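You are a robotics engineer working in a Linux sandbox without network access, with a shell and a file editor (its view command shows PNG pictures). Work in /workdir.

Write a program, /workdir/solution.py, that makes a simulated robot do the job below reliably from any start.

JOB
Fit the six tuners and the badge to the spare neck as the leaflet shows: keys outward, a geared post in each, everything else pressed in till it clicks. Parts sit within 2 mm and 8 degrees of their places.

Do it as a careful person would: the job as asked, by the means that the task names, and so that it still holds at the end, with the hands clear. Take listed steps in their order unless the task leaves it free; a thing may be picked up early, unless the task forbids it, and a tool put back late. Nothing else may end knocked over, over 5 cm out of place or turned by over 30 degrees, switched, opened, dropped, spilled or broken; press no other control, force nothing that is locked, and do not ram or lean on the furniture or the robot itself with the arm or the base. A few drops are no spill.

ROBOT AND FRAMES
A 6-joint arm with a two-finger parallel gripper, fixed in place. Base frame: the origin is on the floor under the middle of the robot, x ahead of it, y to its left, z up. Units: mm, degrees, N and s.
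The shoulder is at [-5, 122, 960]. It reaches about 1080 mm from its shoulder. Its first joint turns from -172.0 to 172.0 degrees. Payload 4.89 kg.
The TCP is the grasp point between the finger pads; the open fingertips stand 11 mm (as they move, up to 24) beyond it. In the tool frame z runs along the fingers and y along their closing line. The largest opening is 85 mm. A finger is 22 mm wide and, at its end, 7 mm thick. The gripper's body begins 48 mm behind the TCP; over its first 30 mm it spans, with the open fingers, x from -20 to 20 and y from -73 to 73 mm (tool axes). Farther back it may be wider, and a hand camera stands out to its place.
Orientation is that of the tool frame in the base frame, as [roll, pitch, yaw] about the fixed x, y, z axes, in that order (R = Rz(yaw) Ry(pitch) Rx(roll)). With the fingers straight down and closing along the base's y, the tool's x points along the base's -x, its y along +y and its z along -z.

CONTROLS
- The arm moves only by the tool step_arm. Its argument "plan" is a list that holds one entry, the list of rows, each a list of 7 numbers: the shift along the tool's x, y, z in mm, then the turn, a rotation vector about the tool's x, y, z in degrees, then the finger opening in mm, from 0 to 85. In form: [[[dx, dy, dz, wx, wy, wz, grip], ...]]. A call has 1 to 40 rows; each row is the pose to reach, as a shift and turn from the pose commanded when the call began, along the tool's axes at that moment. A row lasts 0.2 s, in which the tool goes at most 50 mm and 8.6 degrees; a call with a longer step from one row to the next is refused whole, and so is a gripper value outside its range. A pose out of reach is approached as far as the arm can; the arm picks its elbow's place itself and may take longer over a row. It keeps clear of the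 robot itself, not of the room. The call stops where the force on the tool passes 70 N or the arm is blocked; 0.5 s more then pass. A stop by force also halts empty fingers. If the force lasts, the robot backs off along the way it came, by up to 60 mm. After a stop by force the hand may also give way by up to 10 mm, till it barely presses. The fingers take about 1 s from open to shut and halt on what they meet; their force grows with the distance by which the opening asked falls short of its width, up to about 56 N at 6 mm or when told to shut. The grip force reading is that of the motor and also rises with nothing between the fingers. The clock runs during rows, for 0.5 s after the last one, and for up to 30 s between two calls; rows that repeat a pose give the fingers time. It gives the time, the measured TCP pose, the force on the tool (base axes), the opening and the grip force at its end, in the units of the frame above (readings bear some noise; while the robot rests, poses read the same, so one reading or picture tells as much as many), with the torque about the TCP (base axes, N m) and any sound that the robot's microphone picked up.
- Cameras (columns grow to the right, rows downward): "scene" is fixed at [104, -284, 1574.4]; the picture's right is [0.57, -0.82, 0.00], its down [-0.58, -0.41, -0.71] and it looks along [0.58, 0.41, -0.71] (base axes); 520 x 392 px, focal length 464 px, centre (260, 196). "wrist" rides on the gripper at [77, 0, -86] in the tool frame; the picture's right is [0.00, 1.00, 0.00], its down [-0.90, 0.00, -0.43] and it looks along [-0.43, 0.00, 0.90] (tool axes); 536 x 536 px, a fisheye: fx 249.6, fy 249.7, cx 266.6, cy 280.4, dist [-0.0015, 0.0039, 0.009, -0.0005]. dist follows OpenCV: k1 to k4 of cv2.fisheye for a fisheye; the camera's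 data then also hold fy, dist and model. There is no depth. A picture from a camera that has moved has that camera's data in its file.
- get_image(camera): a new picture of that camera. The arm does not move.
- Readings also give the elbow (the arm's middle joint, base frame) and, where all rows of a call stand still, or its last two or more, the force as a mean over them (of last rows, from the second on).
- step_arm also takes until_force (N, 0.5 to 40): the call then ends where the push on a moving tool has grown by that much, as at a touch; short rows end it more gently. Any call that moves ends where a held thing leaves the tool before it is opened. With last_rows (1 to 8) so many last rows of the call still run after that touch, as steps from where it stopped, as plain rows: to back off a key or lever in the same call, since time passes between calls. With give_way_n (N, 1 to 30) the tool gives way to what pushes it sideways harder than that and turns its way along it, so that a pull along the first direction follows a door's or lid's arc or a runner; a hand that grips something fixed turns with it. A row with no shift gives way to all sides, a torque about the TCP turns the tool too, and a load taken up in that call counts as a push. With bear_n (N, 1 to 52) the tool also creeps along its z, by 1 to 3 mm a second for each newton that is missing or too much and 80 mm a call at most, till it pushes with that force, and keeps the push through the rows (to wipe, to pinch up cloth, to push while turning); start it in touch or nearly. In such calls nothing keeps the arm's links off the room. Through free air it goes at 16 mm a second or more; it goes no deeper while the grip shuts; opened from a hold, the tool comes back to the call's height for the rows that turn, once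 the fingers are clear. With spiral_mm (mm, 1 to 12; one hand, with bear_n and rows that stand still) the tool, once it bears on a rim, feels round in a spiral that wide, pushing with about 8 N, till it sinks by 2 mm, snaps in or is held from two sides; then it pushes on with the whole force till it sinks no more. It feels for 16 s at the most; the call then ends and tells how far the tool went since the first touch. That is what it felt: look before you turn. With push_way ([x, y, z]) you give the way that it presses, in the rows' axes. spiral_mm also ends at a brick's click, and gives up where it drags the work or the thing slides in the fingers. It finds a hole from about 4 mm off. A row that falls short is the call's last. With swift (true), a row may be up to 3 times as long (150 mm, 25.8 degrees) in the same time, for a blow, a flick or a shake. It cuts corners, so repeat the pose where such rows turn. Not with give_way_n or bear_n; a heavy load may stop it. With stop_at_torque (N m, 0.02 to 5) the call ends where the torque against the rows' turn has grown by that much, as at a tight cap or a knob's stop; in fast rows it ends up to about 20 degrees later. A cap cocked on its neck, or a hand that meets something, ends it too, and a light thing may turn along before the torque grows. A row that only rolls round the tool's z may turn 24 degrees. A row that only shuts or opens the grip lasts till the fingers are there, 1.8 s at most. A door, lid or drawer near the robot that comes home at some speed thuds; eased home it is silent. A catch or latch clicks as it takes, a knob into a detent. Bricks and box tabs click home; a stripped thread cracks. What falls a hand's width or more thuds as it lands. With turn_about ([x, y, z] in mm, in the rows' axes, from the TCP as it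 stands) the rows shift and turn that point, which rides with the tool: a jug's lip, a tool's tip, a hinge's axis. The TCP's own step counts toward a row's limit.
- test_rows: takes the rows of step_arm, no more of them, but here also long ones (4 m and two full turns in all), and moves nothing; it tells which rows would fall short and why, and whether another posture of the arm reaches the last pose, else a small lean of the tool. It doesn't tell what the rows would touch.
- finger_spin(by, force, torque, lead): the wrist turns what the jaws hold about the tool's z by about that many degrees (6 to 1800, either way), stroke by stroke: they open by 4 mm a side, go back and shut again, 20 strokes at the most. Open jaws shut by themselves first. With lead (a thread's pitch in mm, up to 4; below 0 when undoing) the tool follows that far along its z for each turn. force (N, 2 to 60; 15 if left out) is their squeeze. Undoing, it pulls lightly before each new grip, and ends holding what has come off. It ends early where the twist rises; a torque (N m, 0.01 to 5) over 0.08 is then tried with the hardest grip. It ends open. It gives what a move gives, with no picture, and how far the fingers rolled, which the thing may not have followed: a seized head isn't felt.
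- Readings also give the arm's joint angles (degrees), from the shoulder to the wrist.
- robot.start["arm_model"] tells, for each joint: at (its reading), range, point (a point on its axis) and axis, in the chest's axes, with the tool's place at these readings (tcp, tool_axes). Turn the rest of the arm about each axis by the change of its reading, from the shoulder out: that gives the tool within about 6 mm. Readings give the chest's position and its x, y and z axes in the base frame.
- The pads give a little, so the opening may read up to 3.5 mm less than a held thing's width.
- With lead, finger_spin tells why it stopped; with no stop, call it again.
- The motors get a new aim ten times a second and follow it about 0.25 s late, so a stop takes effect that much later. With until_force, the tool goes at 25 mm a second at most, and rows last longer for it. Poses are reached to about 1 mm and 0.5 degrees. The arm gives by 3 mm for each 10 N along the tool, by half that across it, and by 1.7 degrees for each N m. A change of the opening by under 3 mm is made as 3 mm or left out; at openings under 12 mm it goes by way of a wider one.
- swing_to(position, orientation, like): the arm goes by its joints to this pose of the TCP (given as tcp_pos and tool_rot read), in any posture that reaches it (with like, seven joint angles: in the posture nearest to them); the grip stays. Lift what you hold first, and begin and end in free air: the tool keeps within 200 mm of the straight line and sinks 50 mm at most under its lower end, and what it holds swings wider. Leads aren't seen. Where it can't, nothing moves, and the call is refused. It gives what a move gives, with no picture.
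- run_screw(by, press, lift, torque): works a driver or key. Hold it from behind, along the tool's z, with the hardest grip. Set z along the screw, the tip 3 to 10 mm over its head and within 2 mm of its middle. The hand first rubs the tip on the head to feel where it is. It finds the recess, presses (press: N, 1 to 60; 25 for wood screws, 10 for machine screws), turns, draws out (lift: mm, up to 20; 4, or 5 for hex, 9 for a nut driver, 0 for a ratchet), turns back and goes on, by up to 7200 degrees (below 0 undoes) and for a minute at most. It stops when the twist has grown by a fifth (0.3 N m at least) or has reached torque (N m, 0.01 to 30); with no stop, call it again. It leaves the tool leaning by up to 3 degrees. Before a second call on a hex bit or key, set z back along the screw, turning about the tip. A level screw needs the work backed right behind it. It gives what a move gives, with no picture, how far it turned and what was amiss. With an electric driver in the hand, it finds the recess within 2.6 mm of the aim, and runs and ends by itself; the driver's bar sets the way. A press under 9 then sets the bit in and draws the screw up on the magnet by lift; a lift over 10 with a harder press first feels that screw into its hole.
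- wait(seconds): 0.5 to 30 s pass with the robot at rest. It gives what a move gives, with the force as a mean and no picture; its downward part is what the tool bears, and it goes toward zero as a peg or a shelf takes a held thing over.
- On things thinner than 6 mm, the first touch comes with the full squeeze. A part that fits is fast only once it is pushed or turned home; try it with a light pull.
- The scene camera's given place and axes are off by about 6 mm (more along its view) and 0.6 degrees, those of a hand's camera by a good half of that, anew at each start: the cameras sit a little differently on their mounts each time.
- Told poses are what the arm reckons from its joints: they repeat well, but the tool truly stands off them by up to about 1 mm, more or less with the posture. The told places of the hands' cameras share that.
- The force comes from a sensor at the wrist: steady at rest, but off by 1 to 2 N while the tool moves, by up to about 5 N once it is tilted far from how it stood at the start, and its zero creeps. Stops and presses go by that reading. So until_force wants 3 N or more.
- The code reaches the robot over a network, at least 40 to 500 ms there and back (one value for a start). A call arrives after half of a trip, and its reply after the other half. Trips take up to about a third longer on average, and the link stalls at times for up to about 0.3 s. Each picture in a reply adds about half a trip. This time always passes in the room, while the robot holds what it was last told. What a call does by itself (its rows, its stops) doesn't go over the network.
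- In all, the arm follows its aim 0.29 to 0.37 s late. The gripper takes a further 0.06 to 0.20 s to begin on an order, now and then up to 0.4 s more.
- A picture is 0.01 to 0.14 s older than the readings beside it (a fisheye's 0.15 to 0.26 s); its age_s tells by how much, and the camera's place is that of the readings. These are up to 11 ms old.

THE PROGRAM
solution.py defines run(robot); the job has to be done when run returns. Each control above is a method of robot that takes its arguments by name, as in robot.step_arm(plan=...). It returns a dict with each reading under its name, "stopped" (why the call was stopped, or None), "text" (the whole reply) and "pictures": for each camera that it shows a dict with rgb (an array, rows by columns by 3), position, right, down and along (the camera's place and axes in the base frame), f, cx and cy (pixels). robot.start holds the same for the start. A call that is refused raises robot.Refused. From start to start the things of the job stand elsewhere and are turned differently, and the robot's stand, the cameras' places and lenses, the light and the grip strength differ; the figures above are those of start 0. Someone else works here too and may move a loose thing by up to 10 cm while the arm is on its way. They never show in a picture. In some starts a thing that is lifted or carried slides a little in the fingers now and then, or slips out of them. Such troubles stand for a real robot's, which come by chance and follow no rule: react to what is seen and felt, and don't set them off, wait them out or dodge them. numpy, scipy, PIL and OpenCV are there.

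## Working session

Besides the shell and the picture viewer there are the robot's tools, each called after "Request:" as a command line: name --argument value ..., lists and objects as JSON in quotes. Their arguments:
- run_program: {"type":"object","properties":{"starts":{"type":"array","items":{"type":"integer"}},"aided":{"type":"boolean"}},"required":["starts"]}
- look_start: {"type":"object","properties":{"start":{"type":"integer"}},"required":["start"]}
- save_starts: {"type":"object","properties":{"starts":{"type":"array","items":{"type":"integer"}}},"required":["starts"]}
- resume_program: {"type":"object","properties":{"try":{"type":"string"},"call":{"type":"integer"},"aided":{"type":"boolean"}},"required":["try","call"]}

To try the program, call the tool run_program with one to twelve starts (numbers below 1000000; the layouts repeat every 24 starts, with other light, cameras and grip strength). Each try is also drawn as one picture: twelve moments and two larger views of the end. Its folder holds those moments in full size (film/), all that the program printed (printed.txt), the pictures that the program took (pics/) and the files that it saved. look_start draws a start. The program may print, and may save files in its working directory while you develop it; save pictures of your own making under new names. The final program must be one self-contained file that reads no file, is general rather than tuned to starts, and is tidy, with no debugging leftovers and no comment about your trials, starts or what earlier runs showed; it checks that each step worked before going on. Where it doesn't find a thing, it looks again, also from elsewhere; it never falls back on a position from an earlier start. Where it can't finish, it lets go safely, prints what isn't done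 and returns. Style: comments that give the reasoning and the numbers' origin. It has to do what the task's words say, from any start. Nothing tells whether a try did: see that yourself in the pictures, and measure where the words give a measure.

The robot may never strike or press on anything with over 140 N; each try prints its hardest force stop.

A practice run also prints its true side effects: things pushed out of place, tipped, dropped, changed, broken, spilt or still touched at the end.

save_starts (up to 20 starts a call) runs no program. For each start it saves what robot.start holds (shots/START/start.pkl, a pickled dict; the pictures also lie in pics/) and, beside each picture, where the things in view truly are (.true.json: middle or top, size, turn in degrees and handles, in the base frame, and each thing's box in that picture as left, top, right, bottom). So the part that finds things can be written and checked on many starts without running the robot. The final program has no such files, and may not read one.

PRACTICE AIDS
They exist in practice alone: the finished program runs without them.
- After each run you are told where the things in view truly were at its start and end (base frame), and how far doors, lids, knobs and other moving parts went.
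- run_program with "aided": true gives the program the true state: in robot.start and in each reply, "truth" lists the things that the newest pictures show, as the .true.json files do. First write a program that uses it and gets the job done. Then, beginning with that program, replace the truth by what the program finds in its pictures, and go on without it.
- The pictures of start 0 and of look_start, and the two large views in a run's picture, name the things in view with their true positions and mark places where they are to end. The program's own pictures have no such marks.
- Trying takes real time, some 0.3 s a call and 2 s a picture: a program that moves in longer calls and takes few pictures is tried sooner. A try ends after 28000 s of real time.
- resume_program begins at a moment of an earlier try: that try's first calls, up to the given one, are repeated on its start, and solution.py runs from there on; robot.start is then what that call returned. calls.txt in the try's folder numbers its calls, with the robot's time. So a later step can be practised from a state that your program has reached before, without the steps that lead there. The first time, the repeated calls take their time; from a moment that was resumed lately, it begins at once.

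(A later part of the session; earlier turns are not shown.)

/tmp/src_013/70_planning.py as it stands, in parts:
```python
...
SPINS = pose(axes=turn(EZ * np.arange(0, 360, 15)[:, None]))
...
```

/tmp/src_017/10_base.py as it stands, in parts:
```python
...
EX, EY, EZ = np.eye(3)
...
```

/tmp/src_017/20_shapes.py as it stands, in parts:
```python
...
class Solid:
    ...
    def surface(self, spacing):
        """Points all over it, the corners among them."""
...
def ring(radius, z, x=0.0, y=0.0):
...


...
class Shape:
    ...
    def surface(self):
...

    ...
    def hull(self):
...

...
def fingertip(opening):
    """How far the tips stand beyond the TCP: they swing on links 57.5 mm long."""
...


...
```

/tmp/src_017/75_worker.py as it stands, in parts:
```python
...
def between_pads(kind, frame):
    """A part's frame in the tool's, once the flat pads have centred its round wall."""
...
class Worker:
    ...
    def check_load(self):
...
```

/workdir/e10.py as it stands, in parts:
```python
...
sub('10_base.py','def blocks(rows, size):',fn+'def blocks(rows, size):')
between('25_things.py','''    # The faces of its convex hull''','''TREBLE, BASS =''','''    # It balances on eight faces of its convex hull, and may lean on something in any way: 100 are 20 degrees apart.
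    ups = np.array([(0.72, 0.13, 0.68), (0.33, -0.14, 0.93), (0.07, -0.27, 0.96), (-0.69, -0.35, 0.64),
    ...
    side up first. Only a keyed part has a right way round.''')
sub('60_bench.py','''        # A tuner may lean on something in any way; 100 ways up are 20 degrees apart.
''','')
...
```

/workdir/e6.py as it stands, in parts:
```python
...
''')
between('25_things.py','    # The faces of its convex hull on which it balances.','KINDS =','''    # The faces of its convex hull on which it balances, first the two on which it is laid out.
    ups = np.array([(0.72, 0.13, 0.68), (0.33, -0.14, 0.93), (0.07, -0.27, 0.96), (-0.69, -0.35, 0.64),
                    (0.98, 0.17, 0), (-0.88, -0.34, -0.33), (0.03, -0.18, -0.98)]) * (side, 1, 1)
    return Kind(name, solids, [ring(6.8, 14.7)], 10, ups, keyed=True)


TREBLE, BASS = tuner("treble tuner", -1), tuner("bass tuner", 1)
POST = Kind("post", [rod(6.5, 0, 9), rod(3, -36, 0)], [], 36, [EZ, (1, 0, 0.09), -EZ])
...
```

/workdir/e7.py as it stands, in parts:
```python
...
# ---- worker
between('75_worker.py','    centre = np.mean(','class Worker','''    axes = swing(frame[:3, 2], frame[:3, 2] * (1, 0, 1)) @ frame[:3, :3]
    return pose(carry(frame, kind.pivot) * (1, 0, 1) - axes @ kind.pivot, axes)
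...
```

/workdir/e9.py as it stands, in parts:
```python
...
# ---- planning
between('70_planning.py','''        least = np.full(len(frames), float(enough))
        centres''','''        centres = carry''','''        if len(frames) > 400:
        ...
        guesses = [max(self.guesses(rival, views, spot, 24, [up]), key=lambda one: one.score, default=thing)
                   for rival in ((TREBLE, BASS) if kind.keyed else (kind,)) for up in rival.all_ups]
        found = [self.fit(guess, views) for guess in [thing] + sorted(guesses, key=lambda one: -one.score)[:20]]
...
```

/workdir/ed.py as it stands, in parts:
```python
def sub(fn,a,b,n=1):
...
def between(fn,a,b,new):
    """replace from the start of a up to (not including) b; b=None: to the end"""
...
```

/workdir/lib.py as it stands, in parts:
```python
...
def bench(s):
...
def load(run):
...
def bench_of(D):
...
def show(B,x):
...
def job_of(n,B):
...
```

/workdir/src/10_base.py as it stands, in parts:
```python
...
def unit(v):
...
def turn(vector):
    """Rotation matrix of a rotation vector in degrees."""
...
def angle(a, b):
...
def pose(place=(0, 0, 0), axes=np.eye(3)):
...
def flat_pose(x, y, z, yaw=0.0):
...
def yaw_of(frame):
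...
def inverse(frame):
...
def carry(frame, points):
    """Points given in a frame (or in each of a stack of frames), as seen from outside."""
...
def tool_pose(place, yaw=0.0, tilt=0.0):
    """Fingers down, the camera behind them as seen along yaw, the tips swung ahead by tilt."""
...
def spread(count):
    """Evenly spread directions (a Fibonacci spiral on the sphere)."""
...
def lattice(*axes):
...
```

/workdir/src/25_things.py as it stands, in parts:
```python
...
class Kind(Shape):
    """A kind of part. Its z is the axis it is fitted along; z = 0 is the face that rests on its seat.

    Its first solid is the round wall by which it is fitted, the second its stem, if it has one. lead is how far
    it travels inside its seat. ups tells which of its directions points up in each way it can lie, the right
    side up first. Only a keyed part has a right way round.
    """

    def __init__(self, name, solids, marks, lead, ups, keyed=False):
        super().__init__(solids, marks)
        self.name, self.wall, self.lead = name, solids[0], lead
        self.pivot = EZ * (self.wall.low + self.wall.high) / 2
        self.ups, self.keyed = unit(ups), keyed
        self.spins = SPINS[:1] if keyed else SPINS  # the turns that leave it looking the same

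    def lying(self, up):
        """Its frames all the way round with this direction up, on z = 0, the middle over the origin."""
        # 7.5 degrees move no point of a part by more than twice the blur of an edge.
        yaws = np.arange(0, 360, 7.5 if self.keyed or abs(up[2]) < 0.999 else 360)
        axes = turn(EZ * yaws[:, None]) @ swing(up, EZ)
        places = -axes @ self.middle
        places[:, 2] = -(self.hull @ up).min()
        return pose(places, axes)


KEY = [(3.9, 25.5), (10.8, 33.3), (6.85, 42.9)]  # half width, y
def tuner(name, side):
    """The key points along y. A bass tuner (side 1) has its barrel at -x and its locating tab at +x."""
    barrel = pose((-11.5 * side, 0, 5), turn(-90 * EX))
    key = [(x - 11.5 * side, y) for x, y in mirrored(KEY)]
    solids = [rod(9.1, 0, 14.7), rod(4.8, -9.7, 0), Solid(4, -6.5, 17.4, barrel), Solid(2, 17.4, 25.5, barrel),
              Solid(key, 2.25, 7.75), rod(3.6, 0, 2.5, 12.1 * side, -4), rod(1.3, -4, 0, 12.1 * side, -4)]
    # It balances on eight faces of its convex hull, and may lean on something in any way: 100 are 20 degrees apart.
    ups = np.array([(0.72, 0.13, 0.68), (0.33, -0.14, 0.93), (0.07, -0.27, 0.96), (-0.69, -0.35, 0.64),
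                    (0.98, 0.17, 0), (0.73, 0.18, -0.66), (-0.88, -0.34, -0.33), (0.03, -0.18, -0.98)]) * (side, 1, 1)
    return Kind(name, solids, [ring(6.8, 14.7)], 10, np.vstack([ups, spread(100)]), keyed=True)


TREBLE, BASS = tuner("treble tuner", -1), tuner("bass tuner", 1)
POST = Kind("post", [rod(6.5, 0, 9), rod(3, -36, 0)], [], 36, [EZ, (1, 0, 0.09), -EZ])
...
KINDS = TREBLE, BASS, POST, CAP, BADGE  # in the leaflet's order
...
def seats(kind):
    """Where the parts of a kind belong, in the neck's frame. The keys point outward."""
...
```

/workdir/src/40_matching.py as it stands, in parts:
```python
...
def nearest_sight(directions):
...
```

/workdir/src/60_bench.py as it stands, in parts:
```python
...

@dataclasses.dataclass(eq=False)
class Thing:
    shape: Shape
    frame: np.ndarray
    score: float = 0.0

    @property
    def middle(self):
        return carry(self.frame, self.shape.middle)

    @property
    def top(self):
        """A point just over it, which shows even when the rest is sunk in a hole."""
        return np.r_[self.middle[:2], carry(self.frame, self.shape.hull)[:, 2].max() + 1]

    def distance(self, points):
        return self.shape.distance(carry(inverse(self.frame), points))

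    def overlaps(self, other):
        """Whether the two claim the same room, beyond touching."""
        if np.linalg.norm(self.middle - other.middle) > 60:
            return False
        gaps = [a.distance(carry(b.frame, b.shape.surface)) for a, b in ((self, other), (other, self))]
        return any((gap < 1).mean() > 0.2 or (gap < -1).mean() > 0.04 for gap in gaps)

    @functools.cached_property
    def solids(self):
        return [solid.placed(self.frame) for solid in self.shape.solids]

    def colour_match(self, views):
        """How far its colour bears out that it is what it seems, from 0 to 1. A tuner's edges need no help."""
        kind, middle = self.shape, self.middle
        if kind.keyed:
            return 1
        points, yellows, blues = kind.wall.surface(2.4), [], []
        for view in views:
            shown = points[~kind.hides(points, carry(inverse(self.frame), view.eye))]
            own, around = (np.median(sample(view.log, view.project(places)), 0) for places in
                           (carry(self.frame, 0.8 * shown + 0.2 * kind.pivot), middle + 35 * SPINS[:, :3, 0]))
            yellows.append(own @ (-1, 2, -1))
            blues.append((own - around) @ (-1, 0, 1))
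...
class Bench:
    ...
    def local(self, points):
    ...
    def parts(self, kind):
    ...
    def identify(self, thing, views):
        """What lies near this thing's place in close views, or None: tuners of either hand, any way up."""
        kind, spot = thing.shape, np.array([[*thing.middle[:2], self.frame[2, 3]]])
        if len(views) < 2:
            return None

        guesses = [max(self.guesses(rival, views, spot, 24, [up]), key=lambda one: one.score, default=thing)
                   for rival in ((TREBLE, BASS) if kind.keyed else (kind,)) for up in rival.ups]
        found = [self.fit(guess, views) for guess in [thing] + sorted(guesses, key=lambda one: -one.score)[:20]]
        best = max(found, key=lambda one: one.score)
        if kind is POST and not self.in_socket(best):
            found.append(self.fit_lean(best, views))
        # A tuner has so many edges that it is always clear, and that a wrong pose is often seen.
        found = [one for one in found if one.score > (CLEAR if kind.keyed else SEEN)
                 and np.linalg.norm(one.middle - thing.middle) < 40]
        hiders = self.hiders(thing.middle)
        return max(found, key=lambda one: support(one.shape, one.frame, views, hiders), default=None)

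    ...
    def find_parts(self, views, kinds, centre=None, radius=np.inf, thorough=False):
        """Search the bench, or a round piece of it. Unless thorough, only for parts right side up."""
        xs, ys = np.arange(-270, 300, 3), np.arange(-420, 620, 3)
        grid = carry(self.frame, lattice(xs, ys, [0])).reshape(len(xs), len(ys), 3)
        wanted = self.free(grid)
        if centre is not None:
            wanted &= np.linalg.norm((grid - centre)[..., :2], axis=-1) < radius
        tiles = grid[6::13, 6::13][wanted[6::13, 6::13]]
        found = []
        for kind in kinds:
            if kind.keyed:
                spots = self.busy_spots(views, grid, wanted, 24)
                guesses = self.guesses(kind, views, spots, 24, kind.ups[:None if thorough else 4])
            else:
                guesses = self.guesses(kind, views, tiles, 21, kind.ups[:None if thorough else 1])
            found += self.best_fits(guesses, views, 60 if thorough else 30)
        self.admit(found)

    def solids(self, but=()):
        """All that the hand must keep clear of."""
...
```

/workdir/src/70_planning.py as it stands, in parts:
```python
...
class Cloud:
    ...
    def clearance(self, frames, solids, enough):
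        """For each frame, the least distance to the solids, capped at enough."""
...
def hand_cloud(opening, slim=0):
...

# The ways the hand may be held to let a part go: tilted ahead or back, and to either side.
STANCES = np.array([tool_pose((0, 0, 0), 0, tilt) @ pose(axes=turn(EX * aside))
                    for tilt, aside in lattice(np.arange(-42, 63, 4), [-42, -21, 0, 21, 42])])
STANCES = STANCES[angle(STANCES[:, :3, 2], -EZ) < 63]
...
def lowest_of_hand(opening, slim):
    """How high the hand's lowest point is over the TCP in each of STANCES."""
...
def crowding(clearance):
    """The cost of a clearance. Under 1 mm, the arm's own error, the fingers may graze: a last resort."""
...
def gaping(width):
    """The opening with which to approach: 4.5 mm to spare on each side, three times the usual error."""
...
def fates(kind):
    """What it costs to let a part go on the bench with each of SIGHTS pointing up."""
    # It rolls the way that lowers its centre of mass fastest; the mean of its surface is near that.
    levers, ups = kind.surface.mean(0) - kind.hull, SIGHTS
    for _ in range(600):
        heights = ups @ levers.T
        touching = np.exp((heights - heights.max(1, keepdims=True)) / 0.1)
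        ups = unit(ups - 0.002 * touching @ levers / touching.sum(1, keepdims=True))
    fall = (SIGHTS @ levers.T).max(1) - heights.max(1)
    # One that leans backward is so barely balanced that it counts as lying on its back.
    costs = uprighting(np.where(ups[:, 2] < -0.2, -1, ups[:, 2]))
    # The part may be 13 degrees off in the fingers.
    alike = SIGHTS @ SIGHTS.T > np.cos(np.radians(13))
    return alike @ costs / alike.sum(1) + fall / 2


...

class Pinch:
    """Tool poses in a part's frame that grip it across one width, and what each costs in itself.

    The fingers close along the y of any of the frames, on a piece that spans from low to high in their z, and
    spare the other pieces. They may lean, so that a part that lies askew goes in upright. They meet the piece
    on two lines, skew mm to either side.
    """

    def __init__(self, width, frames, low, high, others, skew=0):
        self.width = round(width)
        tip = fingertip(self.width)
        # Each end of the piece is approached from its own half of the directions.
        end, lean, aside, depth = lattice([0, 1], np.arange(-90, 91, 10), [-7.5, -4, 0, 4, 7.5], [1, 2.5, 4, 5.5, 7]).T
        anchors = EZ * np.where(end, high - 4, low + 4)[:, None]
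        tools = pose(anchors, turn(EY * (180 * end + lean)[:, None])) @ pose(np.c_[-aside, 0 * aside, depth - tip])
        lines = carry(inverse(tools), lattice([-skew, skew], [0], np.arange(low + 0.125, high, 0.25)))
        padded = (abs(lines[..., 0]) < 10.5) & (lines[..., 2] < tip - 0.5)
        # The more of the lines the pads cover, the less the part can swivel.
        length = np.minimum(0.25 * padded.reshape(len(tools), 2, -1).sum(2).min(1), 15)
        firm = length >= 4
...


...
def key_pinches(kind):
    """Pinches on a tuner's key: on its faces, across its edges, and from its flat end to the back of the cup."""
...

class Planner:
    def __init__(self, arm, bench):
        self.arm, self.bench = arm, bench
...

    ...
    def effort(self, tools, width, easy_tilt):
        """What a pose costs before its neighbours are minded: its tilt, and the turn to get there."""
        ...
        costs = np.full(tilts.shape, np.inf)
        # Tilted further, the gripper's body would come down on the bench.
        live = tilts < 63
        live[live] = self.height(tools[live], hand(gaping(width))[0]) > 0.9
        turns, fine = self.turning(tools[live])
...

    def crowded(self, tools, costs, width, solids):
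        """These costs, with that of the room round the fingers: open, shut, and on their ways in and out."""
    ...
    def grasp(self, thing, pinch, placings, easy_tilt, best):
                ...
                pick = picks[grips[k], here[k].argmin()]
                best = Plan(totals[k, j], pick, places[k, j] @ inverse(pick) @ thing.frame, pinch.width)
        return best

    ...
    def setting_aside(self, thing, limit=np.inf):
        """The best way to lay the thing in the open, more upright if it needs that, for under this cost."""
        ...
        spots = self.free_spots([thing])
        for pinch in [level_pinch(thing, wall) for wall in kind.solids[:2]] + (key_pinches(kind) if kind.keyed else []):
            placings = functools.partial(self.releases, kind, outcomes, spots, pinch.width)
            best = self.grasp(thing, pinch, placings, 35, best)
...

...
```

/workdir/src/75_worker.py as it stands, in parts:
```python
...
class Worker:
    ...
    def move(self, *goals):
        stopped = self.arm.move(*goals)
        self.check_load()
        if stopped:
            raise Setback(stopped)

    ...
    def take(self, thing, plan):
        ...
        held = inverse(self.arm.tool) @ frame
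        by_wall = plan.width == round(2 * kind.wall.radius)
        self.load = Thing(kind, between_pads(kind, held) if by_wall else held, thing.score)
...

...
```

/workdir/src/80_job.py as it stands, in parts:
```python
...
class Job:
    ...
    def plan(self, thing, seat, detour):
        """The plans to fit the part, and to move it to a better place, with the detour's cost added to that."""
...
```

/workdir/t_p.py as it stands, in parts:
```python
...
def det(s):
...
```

```bash
cd /workdir && export OMP_NUM_THREADS=1 OPENBLAS_NUM_THREADS=1 && cat > t_i.py <<'E'
from t_p import *
J=det(13); print([show(J.bench,t) for t in J.bench.parts(TREBLE)],[(J.bench.local(t.frame[:3,3]),yaw_of(inverse(J.bench.frame)@t.frame)) for t in J.bench.fixtures.values()],J.bench.frame[:3,3])
D=load('017_start61'); B=bench_of(D); print([(B.local(t.frame[:3,3]),yaw_of(inverse(B.frame)@t.frame)) for t in B.fixtures.values()],B.frame[:3,3])
B.find_parts(D['V'][:34],KINDS); print([show(B,t) for t in B.loose if B.local(t.middle)[0]>0])
J=job_of(61,B); x=[t for t in B.parts(TREBLE) if B.local(t.middle)[0]>0][0]
p,a=J.plan(x,B.frame@seats(TREBLE)[0],10); print(p.cost,a.cost,a.width,J.planner.slim)
E
python t_i.py; grep -m8 found runs/017_start61/dev.log | sed -E 's/ +/ /g' | cut -c1-600
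```

```text
['<treble tuner [ 62.5 107.9  13.3] tilt 46 key 39 s0.57>', '<treble tuner [-138.3  144.7   22. ] tilt 2 key -2 s0.49>', '<treble tuner [-128.9  453.4   10.7] tilt 21 key -169 s0.46>'] [(array([-154.3,  173.8,    0.3]), np.float64(-1.9255080023414604)), (array([ -82.1, -173.8,    0.7]), np.float64(-1.7087994562096138)), (array([-154.9,  -59.6,   -0. ]), np.float64(-0.11226456803842666)), (array([173.4,  84.6,   0.2]), np.float64(1.1274394486470392))] [470.3 611.4 739.7]
[(array([-156.4,  172.1,    0. ]), np.float64(-1.547647059807019)), (array([ -80.3, -174.5,    0.4]), np.float64(-1.4920329041260758)), (array([-154.6,  -60.5,    0. ]), np.float64(0.3212881731259203)), (array([174.2,  85.4,   0.1]), np.float64(1.024168007577593))] [471.2 611.7 740.7]
['<treble tuner [ 62.6 108.6  12.1] tilt 46 key 39 s0.58>', '<post [ 102.3 -161.6   23.3] tilt 2 key 45 s0.51>', '<post [ 103.9 -220.3   23.1] tilt 1 key 45 s0.47>', '<post [127.  150.2  23.1] tilt 0 key 45 s0.42>', '<cap [  26.2 -201.9   22.7] tilt 0 key 45 s0.58>', '<badge [84.6  0.9  6.3] tilt 0 key 45 s0.51>']
18.45968862736952 inf 0 0
 248 found <tr [ 62.6 108.6 12.1] tilt 46 key 39 s0.58> <tr [-140.6 143.1 21.9] tilt 3 key -2 s0.46> <tr [-133. 451.8 10.3] tilt 21 key -169 s0.42> 
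 248 found <ba [-171.9 244.1 22.5] tilt 1 key 178 s0.45> <ba [-56.9 377.1 12.1] tilt 47 key 2 s0.44> <ba [-61.9 252. 12.4] tilt 47 key 99 s0.41> 
 248 found <po [-57.3 63.4 22.4] tilt 1 key 45 s0.52> <po [ 102.3 -161.6 23.3] tilt 2 key 45 s0.51> <po [ -5.7 -315.3 23.5] tilt 0 key 45 s0.51> <po [ 103.9 -220.3 23.1] tilt 1 key 45 s0.47> <po [ -45.7 -287.5 23. ] tilt 0 key 45 s0.46> <po [127. 150.2 23.1] tilt 0 key 45 s0.42> <po [62.9 98.1 24.7] tilt 3 key 45 s0.21> <po [171.7 293.2 22.4] tilt 4 key 45 s0.20> 
 248 found <ca [ 26.2 -201.9 22.6] tilt 0 key 45 s0.58> <ca [ -16.3 -200.7 22.8] tilt 0 key 45 s0.57> <ca [ -59.4 -200. 22.5] tilt 0 key 45 s0.50> <ca [-145.4 -198. 22.5] tilt 0 key 45 s0.48> <ca [-102.3 -198.9 22.6] tilt 0 key 45 s0.47> <ca [-188.3 -197.1 22.5] tilt 0 key 45 s0.43> <ca [-36.2 384. 4. ] tilt 0 key 45 s0.31> <ca [ 81.2 117.1 4.3] tilt 0 key 45 s0.27> 
 248 found <ba [84.6 0.9 6.3] tilt 0 key 45 s0.51> 
 573 found <tr [ 62.2 108.6 12.6] tilt 47 key 38 s0.49> 
 573 found <ba [-62. 252. 12.6] tilt 47 key 101 s0.46> <ba [-172. 244.1 21.9] tilt 2 key 179 s0.45> <ba [-57. 377.3 12.5] tilt 49 key 3 s0.38> 
 573 found <po [-57. 63.8 23. ] tilt 1 key 45 s0.44> <po [127.9 150.3 22.9] tilt 2 key 45 s0.39> <po [ 102.7 -160.9 22.7] tilt 1 key 45 s0.38> <po [ -5.4 -314.7 22.9] tilt 1 key 45 s0.35> <po [ 104.5 -220. 23.1] tilt 2 key 45 s0.35> <po [ -45.2 -287.1 23.3] tilt 1 key 45 s0.34> 
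```

```bash
cd /workdir && export OMP_NUM_THREADS=1 OPENBLAS_NUM_THREADS=1 && cat > t_i.py <<'E'
from t_p import *
J=det(10); B=J.bench; P=J.planner; x=min(B.parts(BASS),key=lambda t:np.linalg.norm(B.local(t.middle)-(-61,269,12)))
a=P.setting_aside(x); print(a.cost,a.width); g=(inverse(x.frame)@a.pick)[None]; print(g[0])
pn=key_pinches(BASS)[0]; k=np.argmin(np.abs(pn.tools-g).sum((1,2))); print('own',pn.costs[k],len(pn.tools),pn.costs.min(),'pick',P.effort(a.pick[None],6,35),P.crowded(a.pick[None],np.zeros(1),6,B.solids([x])))
ups = np.einsum("gij,tj->gti", g[:, :3, :3], STANCES[:, 2, :3]); resting = (ups * g[:, None, :3, 3]).sum(2) - (ups @ BASS.hull.T).min(2)
h=np.maximum(resting,2-lowest_of_hand(15,0)); f=fates(BASS)[nearest_sight(ups)]; t=angle(STANCES[:,:3,2],-EZ)
tot=f+(h-resting)/2+abs(STANCES[:,2,1])*4+(t/35)**2
for i in np.argsort(tot[0])[:6].tolist()+np.argsort(angle(ups[0],x.frame[2,:3]))[:3].tolist(): print(np.round(ups[0,i]*100),'fate %.1f gap %.1f tilt %.0f tot %.1f'%(f[0,i],(h-resting)[0,i],t[i],tot[0,i]))
for r in range(-180,180,10):
    u=unit([np.sin(np.radians(r)),0.1,np.cos(np.radians(r))]); print(r,'%.0f'%fates(BASS)[nearest_sight(u)],end='; ')
print(BASS.surface.mean(0))
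H=ConvexHull(BASS.hull)
for u in BASS.ups[:8]:
    d=BASS.hull@u; m=d<d.min()+0.5; e1=unit(np.cross(u,EY)); e2=np.cross(u,e1); q=BASS.hull[m]; print(np.round(u*100),'support',np.unique(np.round(q/3)*3,axis=0).astype(int).tolist())
E
python t_i.py
```

```text
25.45822657999229 6
[[-0.5 -0.  -0.9 16. ]
 [ 0.9 -0.  -0.5 37.8]
 [-0.  -1.  -0.   5. ]
 [ 0.   0.   0.   1. ]]
own 5.767795138888889 840 1.5172413793103448 pick [2.] [5.3]
[96. 28.  0.] fate 10.4 gap 0.0 tilt 14 tot 10.6
[92. 18. 34.] fate 9.8 gap 0.0 tilt 27 tot 11.8
[88. 31. 35.] fate 10.1 gap 0.0 tilt 23 tot 11.9
[91. 24. 35.] fate 10.1 gap 0.0 tilt 25 tot 12.0
[86. 37. 36.] fate 11.0 gap 0.0 tilt 22 tot 12.8
[83. 44. 36.] fate 11.2 gap 0.0 tilt 21 tot 13.0
[75. 15. 65.] fate 9.5 gap 0.6 tilt 44 tot 13.9
[72. 22. 66.] fate 9.0 gap 0.0 tilt 43 tot 13.1
[77.  9. 64.] fate 9.5 gap 0.4 tilt 45 tot 13.9
-180 55; -170 55; -160 55; -150 56; -140 57; -130 55; -120 56; -110 56; -100 57; -90 52; -80 42; -70 17; -60 12; -50 12; -40 11; -30 7; -20 2; -10 3; 0 2; 10 2; 20 2; 30 6; 40 9; 50 9; 60 10; 70 11; 80 11; 90 16; 100 36; 110 55; 120 54; 130 55; 140 54; 150 54; 160 54; 170 54; [-4.4 11.1  4.2]
[72. 13. 68.] support [[-21, 33, 3], [-6, 0, -9], [-3, -3, -9]]
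[ 33. -14.  93.] support [[-6, 0, -9], [-3, 3, -9]]
[  7. -27.  96.] support [[-18, 42, 3], [-3, 3, -9], [0, 6, -9], [3, 3, -9]]
[-69. -35.  64.] support [[-6, 42, 3], [12, -3, -3]]
[99. 17.  0.] support [[-21, 33, 3], [-21, 33, 9], [-15, -6, 6]]
[ 73.  18. -66.] support [[-15, -6, 6], [-9, -3, 15], [-9, 0, 15]]
[-88. -34. -33.] support [[-6, 42, 9], [0, 33, 9], [9, 3, 15], [9, 6, 15], [15, -3, 3]]
[  3. -18. -98.] support [[-18, 42, 9], [-6, 6, 15], [-3, 9, 15], [0, 9, 15], [3, 9, 15]]
```

```bash
cd /workdir && cat > e11.py <<'E'
from ed import *
between('25_things.py','''    # It balances on eight''','''TREBLE, BASS =''','''    # The faces of its convex hull on which it balances.
    ups = np.array([(0.72, 0.13, 0.68), (0.33, -0.14, 0.93), (0.07, -0.27, 0.96), (-0.69, -0.35, 0.64),
                    (0.98, 0.17, 0), (0.73, 0.18, -0.66), (-0.88, -0.34, -0.33), (0.03, -0.18, -0.98)]) * (side, 1, 1)
    return Kind(name, solids, [ring(6.8, 14.7)], 10, ups, keyed=True)


''')
sub('25_things.py','''        self.spins = SPINS[:1]''','''        # A tuner that leans on something may have any direction up; 100 of them are 20 degrees apart.
        self.all_ups = np.vstack([self.ups, spread(100)]) if keyed else self.ups
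        self.spins = SPINS[:1]''')
sub('25_things.py','''in each way it can lie, the right
    side up first.''','''in each way it can lie on a level face,
    right side up first.''')
sub('60_bench.py','for up in rival.ups]','for up in rival.all_ups]')
sub('60_bench.py','kind.ups[:None if thorough else 4]','kind.all_ups if thorough else kind.ups[:4]')
sub('70_planning.py','''        ups = unit(ups - 0.002 * touching @ levers / touching.sum(1, keepdims=True))
''','''        rolling = (ups @ kind.ups.T).max(1, keepdims=True) < np.cos(np.radians(7))
        ups = unit(ups - 0.002 * rolling * touching @ levers / touching.sum(1, keepdims=True))
''')
between('70_planning.py','class Pinch:','class Planner:','''@dataclasses.dataclass
class Pinch:
    """Tool poses in a part's frame that grip it across one width, and what each costs in itself."""
    width: int
    tools: np.ndarray
    costs: np.ndarray
    on_wall: bool = False


def square_pinch(width, frames, low, high, others, skew=0):
    """The fingers close along the y of any of the frames, on a piece that spans from low to high in their z.

    They spare the other pieces, and may lean, so that a part that lies askew goes in upright.
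    They meet the piece on two lines, skew mm to either side.
    """
    width = round(width)
    tip = fingertip(width)
    # Each end of the piece is approached from its own half of the directions.
    end, lean, aside, depth = lattice([0, 1], np.arange(-90, 91, 10), [-7.5, -4, 0, 4, 7.5], [1, 2.5, 4, 5.5, 7]).T
    anchors = EZ * np.where(end, high - 4, low + 4)[:, None]
    tools = pose(anchors, turn(EY * (180 * end + lean)[:, None])) @ pose(np.c_[-aside, 0 * aside, depth - tip])
    lines = carry(inverse(tools), lattice([-skew, skew], [0], np.arange(low + 0.125, high, 0.25)))
    padded = (abs(lines[..., 0]) < 10.5) & (lines[..., 2] < tip - 0.5)
    # The more of the lines the pads cover, the less the part can swivel.
    length = np.minimum(0.25 * padded.reshape(len(tools), 2, -1).sum(2).min(1), 15)
    firm = length >= 4
    tools = (frames[:, None] @ tools[firm]).reshape(-1, 4, 4)
    costs = np.tile(22 / length[firm] + (aside[firm] / 8) ** 2, len(frames))
    room = np.minimum(*(hand_cloud(opening).clearance(tools, others, 4) for opening in (width, gaping(width))))
    return Pinch(width, tools[room > 1], (costs + 0.6 * (crowding(room) - crowding(4)))[room > 1])


@functools.cache
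def round_pinch(kind, piece, spin):
    on_wall = piece is kind.wall
    others = kind.solids[2:] if on_wall else [solid for solid in kind.solids if solid is not piece]
    frames = flat_pose(0, 0, 0, spin) @ SPINS[:None if kind.keyed else 1]
    return dataclasses.replace(square_pinch(2 * piece.radius, frames, piece.low, piece.high, others), on_wall=on_wall)


def level_pinch(thing, piece):
    """A pinch on a round piece, with its steps round the part so placed that one has both fingertips equally low."""
    x, y, z = thing.frame[2, :3]
    return round_pinch(thing.shape, piece, 3 * round(np.degrees(np.arctan2(y, x)) / 3) % 15 if abs(z) < 0.99 else 0)


@functools.cache
def key_pinch(kind):
    """A pinch on the faces of a tuner's key. Its shank is thinner, and so not in the way."""
    cup, spigot, barrel, _, key, *tab = kind.solids
    half, widest = KEY[1]
    faces = pose((key.corners[:, 0].mean(), widest, (key.low + key.high) / 2), np.array([EY, EZ, EX]).T)
    return square_pinch(key.high - key.low, faces @ SPINS[::12], 2 - half, half - 2, [cup, spigot, barrel, *tab], 3)


@functools.lru_cache(maxsize=4)
def rough_pinches(thing):
    """Pinches on whatever two spots of a part face each other as it lies, in steps of 4 mm in width."""
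    kind, found = thing.shape, []
    stances = stances_of(np.arange(-36, 61, 12))
    frames = inverse(thing.frame) @ (pose(thing.middle) @ SPINS[:, None] @ stances).reshape(-1, 4, 4)
    points = carry(inverse(frames), kind.surface).astype(np.float32)
    x, y, z = np.moveaxis(points, 2, 0)
    for aside, depth in lattice(np.arange(-28, 29, 7), np.arange(-6, 15, 4)).tolist():
        # The same spots must be met first if the pads are 1.5 mm off.
        within = np.minimum(11 - abs(x - aside), depth - z)
        reach = np.where(within > -1.5, [y, -y], -np.inf)
        met = (reach > reach.max(2, keepdims=True) - 0.8) & (within > 1.5)
        good = met.any(2).all(0)
        one, other = (met[:, good, :, None] * points[good]).sum(2) / met[:, good].sum(2)[..., None]
        width, slant = (one - other)[:, 1], angle(one - other, EY)
        places = np.c_[np.full(len(one), aside), (one + other)[:, 1] / 2, depth - fingertip(width)]
        # Rubber holds on a slant of 45 degrees; 20 leave room for error. A part held off its middle may swivel.
        costs = 6 + slant / 4 + np.linalg.norm(one + other, axis=1) / 12
        holds = (slant < 20) & (width > 8)
        found.append(((frames[good] @ pose(places))[holds], costs[holds], 4 * np.rint(width[holds] / 4)))
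    tools, costs, widths = map(np.concatenate, zip(*found))
    return [Pinch(round(width), tools[widths == width], costs[widths == width]) for width in np.unique(widths)]


@dataclasses.dataclass
class Plan:
    cost: float = np.inf
    pick: np.ndarray = None    # the tool's pose as it grips
    target: np.ndarray = None  # the part's frame as it is let go
    width: int = 0             # between the pads; 0 if the shut fingers drag the part
    on_wall: bool = False      # whether they hold it by its round wall


''')
between('70_planning.py','''# The ways the hand may be held''','''@functools.cache
def lowest_of_hand''','''def stances_of(tilts):
    """Ways to hold the hand: tilted ahead or back by these angles, and to either side."""
    stances = np.array([tool_pose((0, 0, 0), 0, tilt) @ pose(axes=turn(EX * aside))
                        for tilt, aside in lattice(tilts, [-42, -21, 0, 21, 42])])
    return stances[angle(stances[:, :3, 2], -EZ) < STEEPEST]


STEEPEST = 63  # tilted further, the gripper's body would come down on the bench
STANCES = stances_of(np.arange(-42, STEEPEST, 4))  # to let a part go in


''')
sub('70_planning.py','''        # Tilted further, the gripper's body would come down on the bench.
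        live = tilts < 63
''','''        live = tilts < STEEPEST
''')
sub('70_planning.py','''                best = Plan(totals[k, j], pick, places[k, j] @ inverse(pick) @ thing.frame, pinch.width)''',
'''                best = Plan(totals[k, j], pick, places[k, j] @ inverse(pick) @ thing.frame, pinch.width, pinch.on_wall)''')
between('70_planning.py','''        for pinch in [level_pinch(thing, wall) for wall''','''            placings = functools.partial(self.releases''','''        pinches = [level_pinch(thing, piece) for piece in kind.solids[:2]] + ([key_pinch(kind)] if kind.keyed else [])
        for pinch in pinches + rough_pinches(thing):
''')
between('75_worker.py','''        by_wall = plan.width''','''        self.check_load()
        stops''','''        self.load = Thing(kind, between_pads(kind, held) if plan.on_wall else held, thing.score)
        # In any other grip the part may settle to a smaller width, down to that of a key.
        self.width = plan.width if plan.on_wall else np.clip(self.arm.width, 5, plan.width + 2)
''')
E
python e11.py; export OMP_NUM_THREADS=1 OPENBLAS_NUM_THREADS=1; (timeout 570 python t_p.py 8 9 10 > /tmp/j1.txt 2>&1 &  timeout 570 python t_p.py 12 6 7 > /tmp/j2.txt 2>&1; wait); cat /tmp/j1.txt /tmp/j2.txt
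```

```text
8 154s 271 MB
   --cleared
   <treble [-59.6 256.1  12. ] tilt 48 key -157 s0.54> aside(28 w24 t24/21) rel19 h0->[-181.  516.] 14 13s
9 127s 278 MB
   --cleared
   <bass [-51.9 108.1   8.2] tilt 48 key -19 s0.53> aside(25 w28 t21/18) rel31 h0->[-134.  396.] 15 10s
10 101s 284 MB
   --cleared
   <bass [-61.8 269.3  12.4] tilt 47 key 166 s0.63> aside(28 w16 t42/18) rel12 h-0->[-189.  491.] 16 7s
12 150s 268 MB
   --cleared
   <treble [-45.9 301.6  12.3] tilt 49 key 111 s0.51> aside(23 w56 t0/34) rel18 h0->[-157.  439.] 21 4s
   <bass [72.5 41.3 12.1] tilt 48 key -94 s0.54> aside(23 w56 t0/30) rel19 h0->[-170.  428.] 21 2s
6 101s 274 MB
   --cleared
   <treble [-61.3 122.9  11.2] tilt 41 key 170 s0.52> aside(33 w20 t0/25) rel17 h0->[-186.  390.] 18 10s
   <treble [-175.2  456.6   11.9] tilt 49 key 149 s0.34> aside(18 w18 t12/26) rel24 h-0->[-162.  449.] 21 2s
   <bass [-48.3 281.8  12.6] tilt 48 key -92 s0.44> aside(18 w18 t16/42) rel18 h-0->[-124.  432.] 21 3s
7 113s 278 MB
   <badge [-62.4  28.5   5.8] tilt 0 key 90 s0.66> aside(11 w22 t10/2) rel8 h-0->[-145.  440.] 0 3s
   <treble [-91.  -51.4  11.7] tilt 47 key -159 s0.65> aside(12 w18 t13/38) rel2 h-0->[-79. -93.] 14 1s
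   --cleared
   <treble [-43.1 211.6  12.4] tilt 47 key 91 s0.54> aside(27 w56 t12/38) rel21 h-0->[-196.  417.] 14 5s
```

```bash
cd /workdir; ls; wc -l src/*.py dev.py dev_slip.py; free -m; nproc
```

```text
D.pkl
D2.pkl
FX.pkl
FX_old.pkl
H.pkl
MF.pkl
__pycache__
cal0.py
det
dev.py
dev_drop.py
dev_pop.py
dev_slip.py
dev_survey.py
dev_x.py
e1.py
e10.py
e11.py
e2.py
e3.py
e4.py
e5.py
e6.py
e7.py
e8.py
e9.py
ed.py
exp0.py
fit0.py
fit1.py
fit2.py
geo.py
ins.py
lg.py
lib.py
lv.py
mkcal.py
mkdet.py
mount0a.npy
mount0b.npy
pics
runs
shots
solution.py
src
start0
t_a.py
t_all.py
t_b.py
t_c.py
t_d.py
t_drop.py
t_e.py
t_f.py
t_fix.py
t_g.py
t_h.py
t_i.py
t_j.py
t_k.py
t_neck.py
t_p.py
t_parts.py
t_plan.py
t_x.py
tr.py
v
     7 src/00_header.py
   107 src/10_base.py
   189 src/20_shapes.py
   110 src/25_things.py
    98 src/30_view.py
   141 src/40_matching.py
   155 src/50_arm.py
    62 src/55_neck.py
   291 src/60_bench.py
   470 src/70_planning.py
   209 src/75_worker.py
   260 src/80_job.py
    85 dev.py
    21 dev_slip.py
  2205 total
               total        used        free      shared  buff/cache   available
Mem:            3984         345        3488          13         379        3639
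Swap:              0           0           0
2
```

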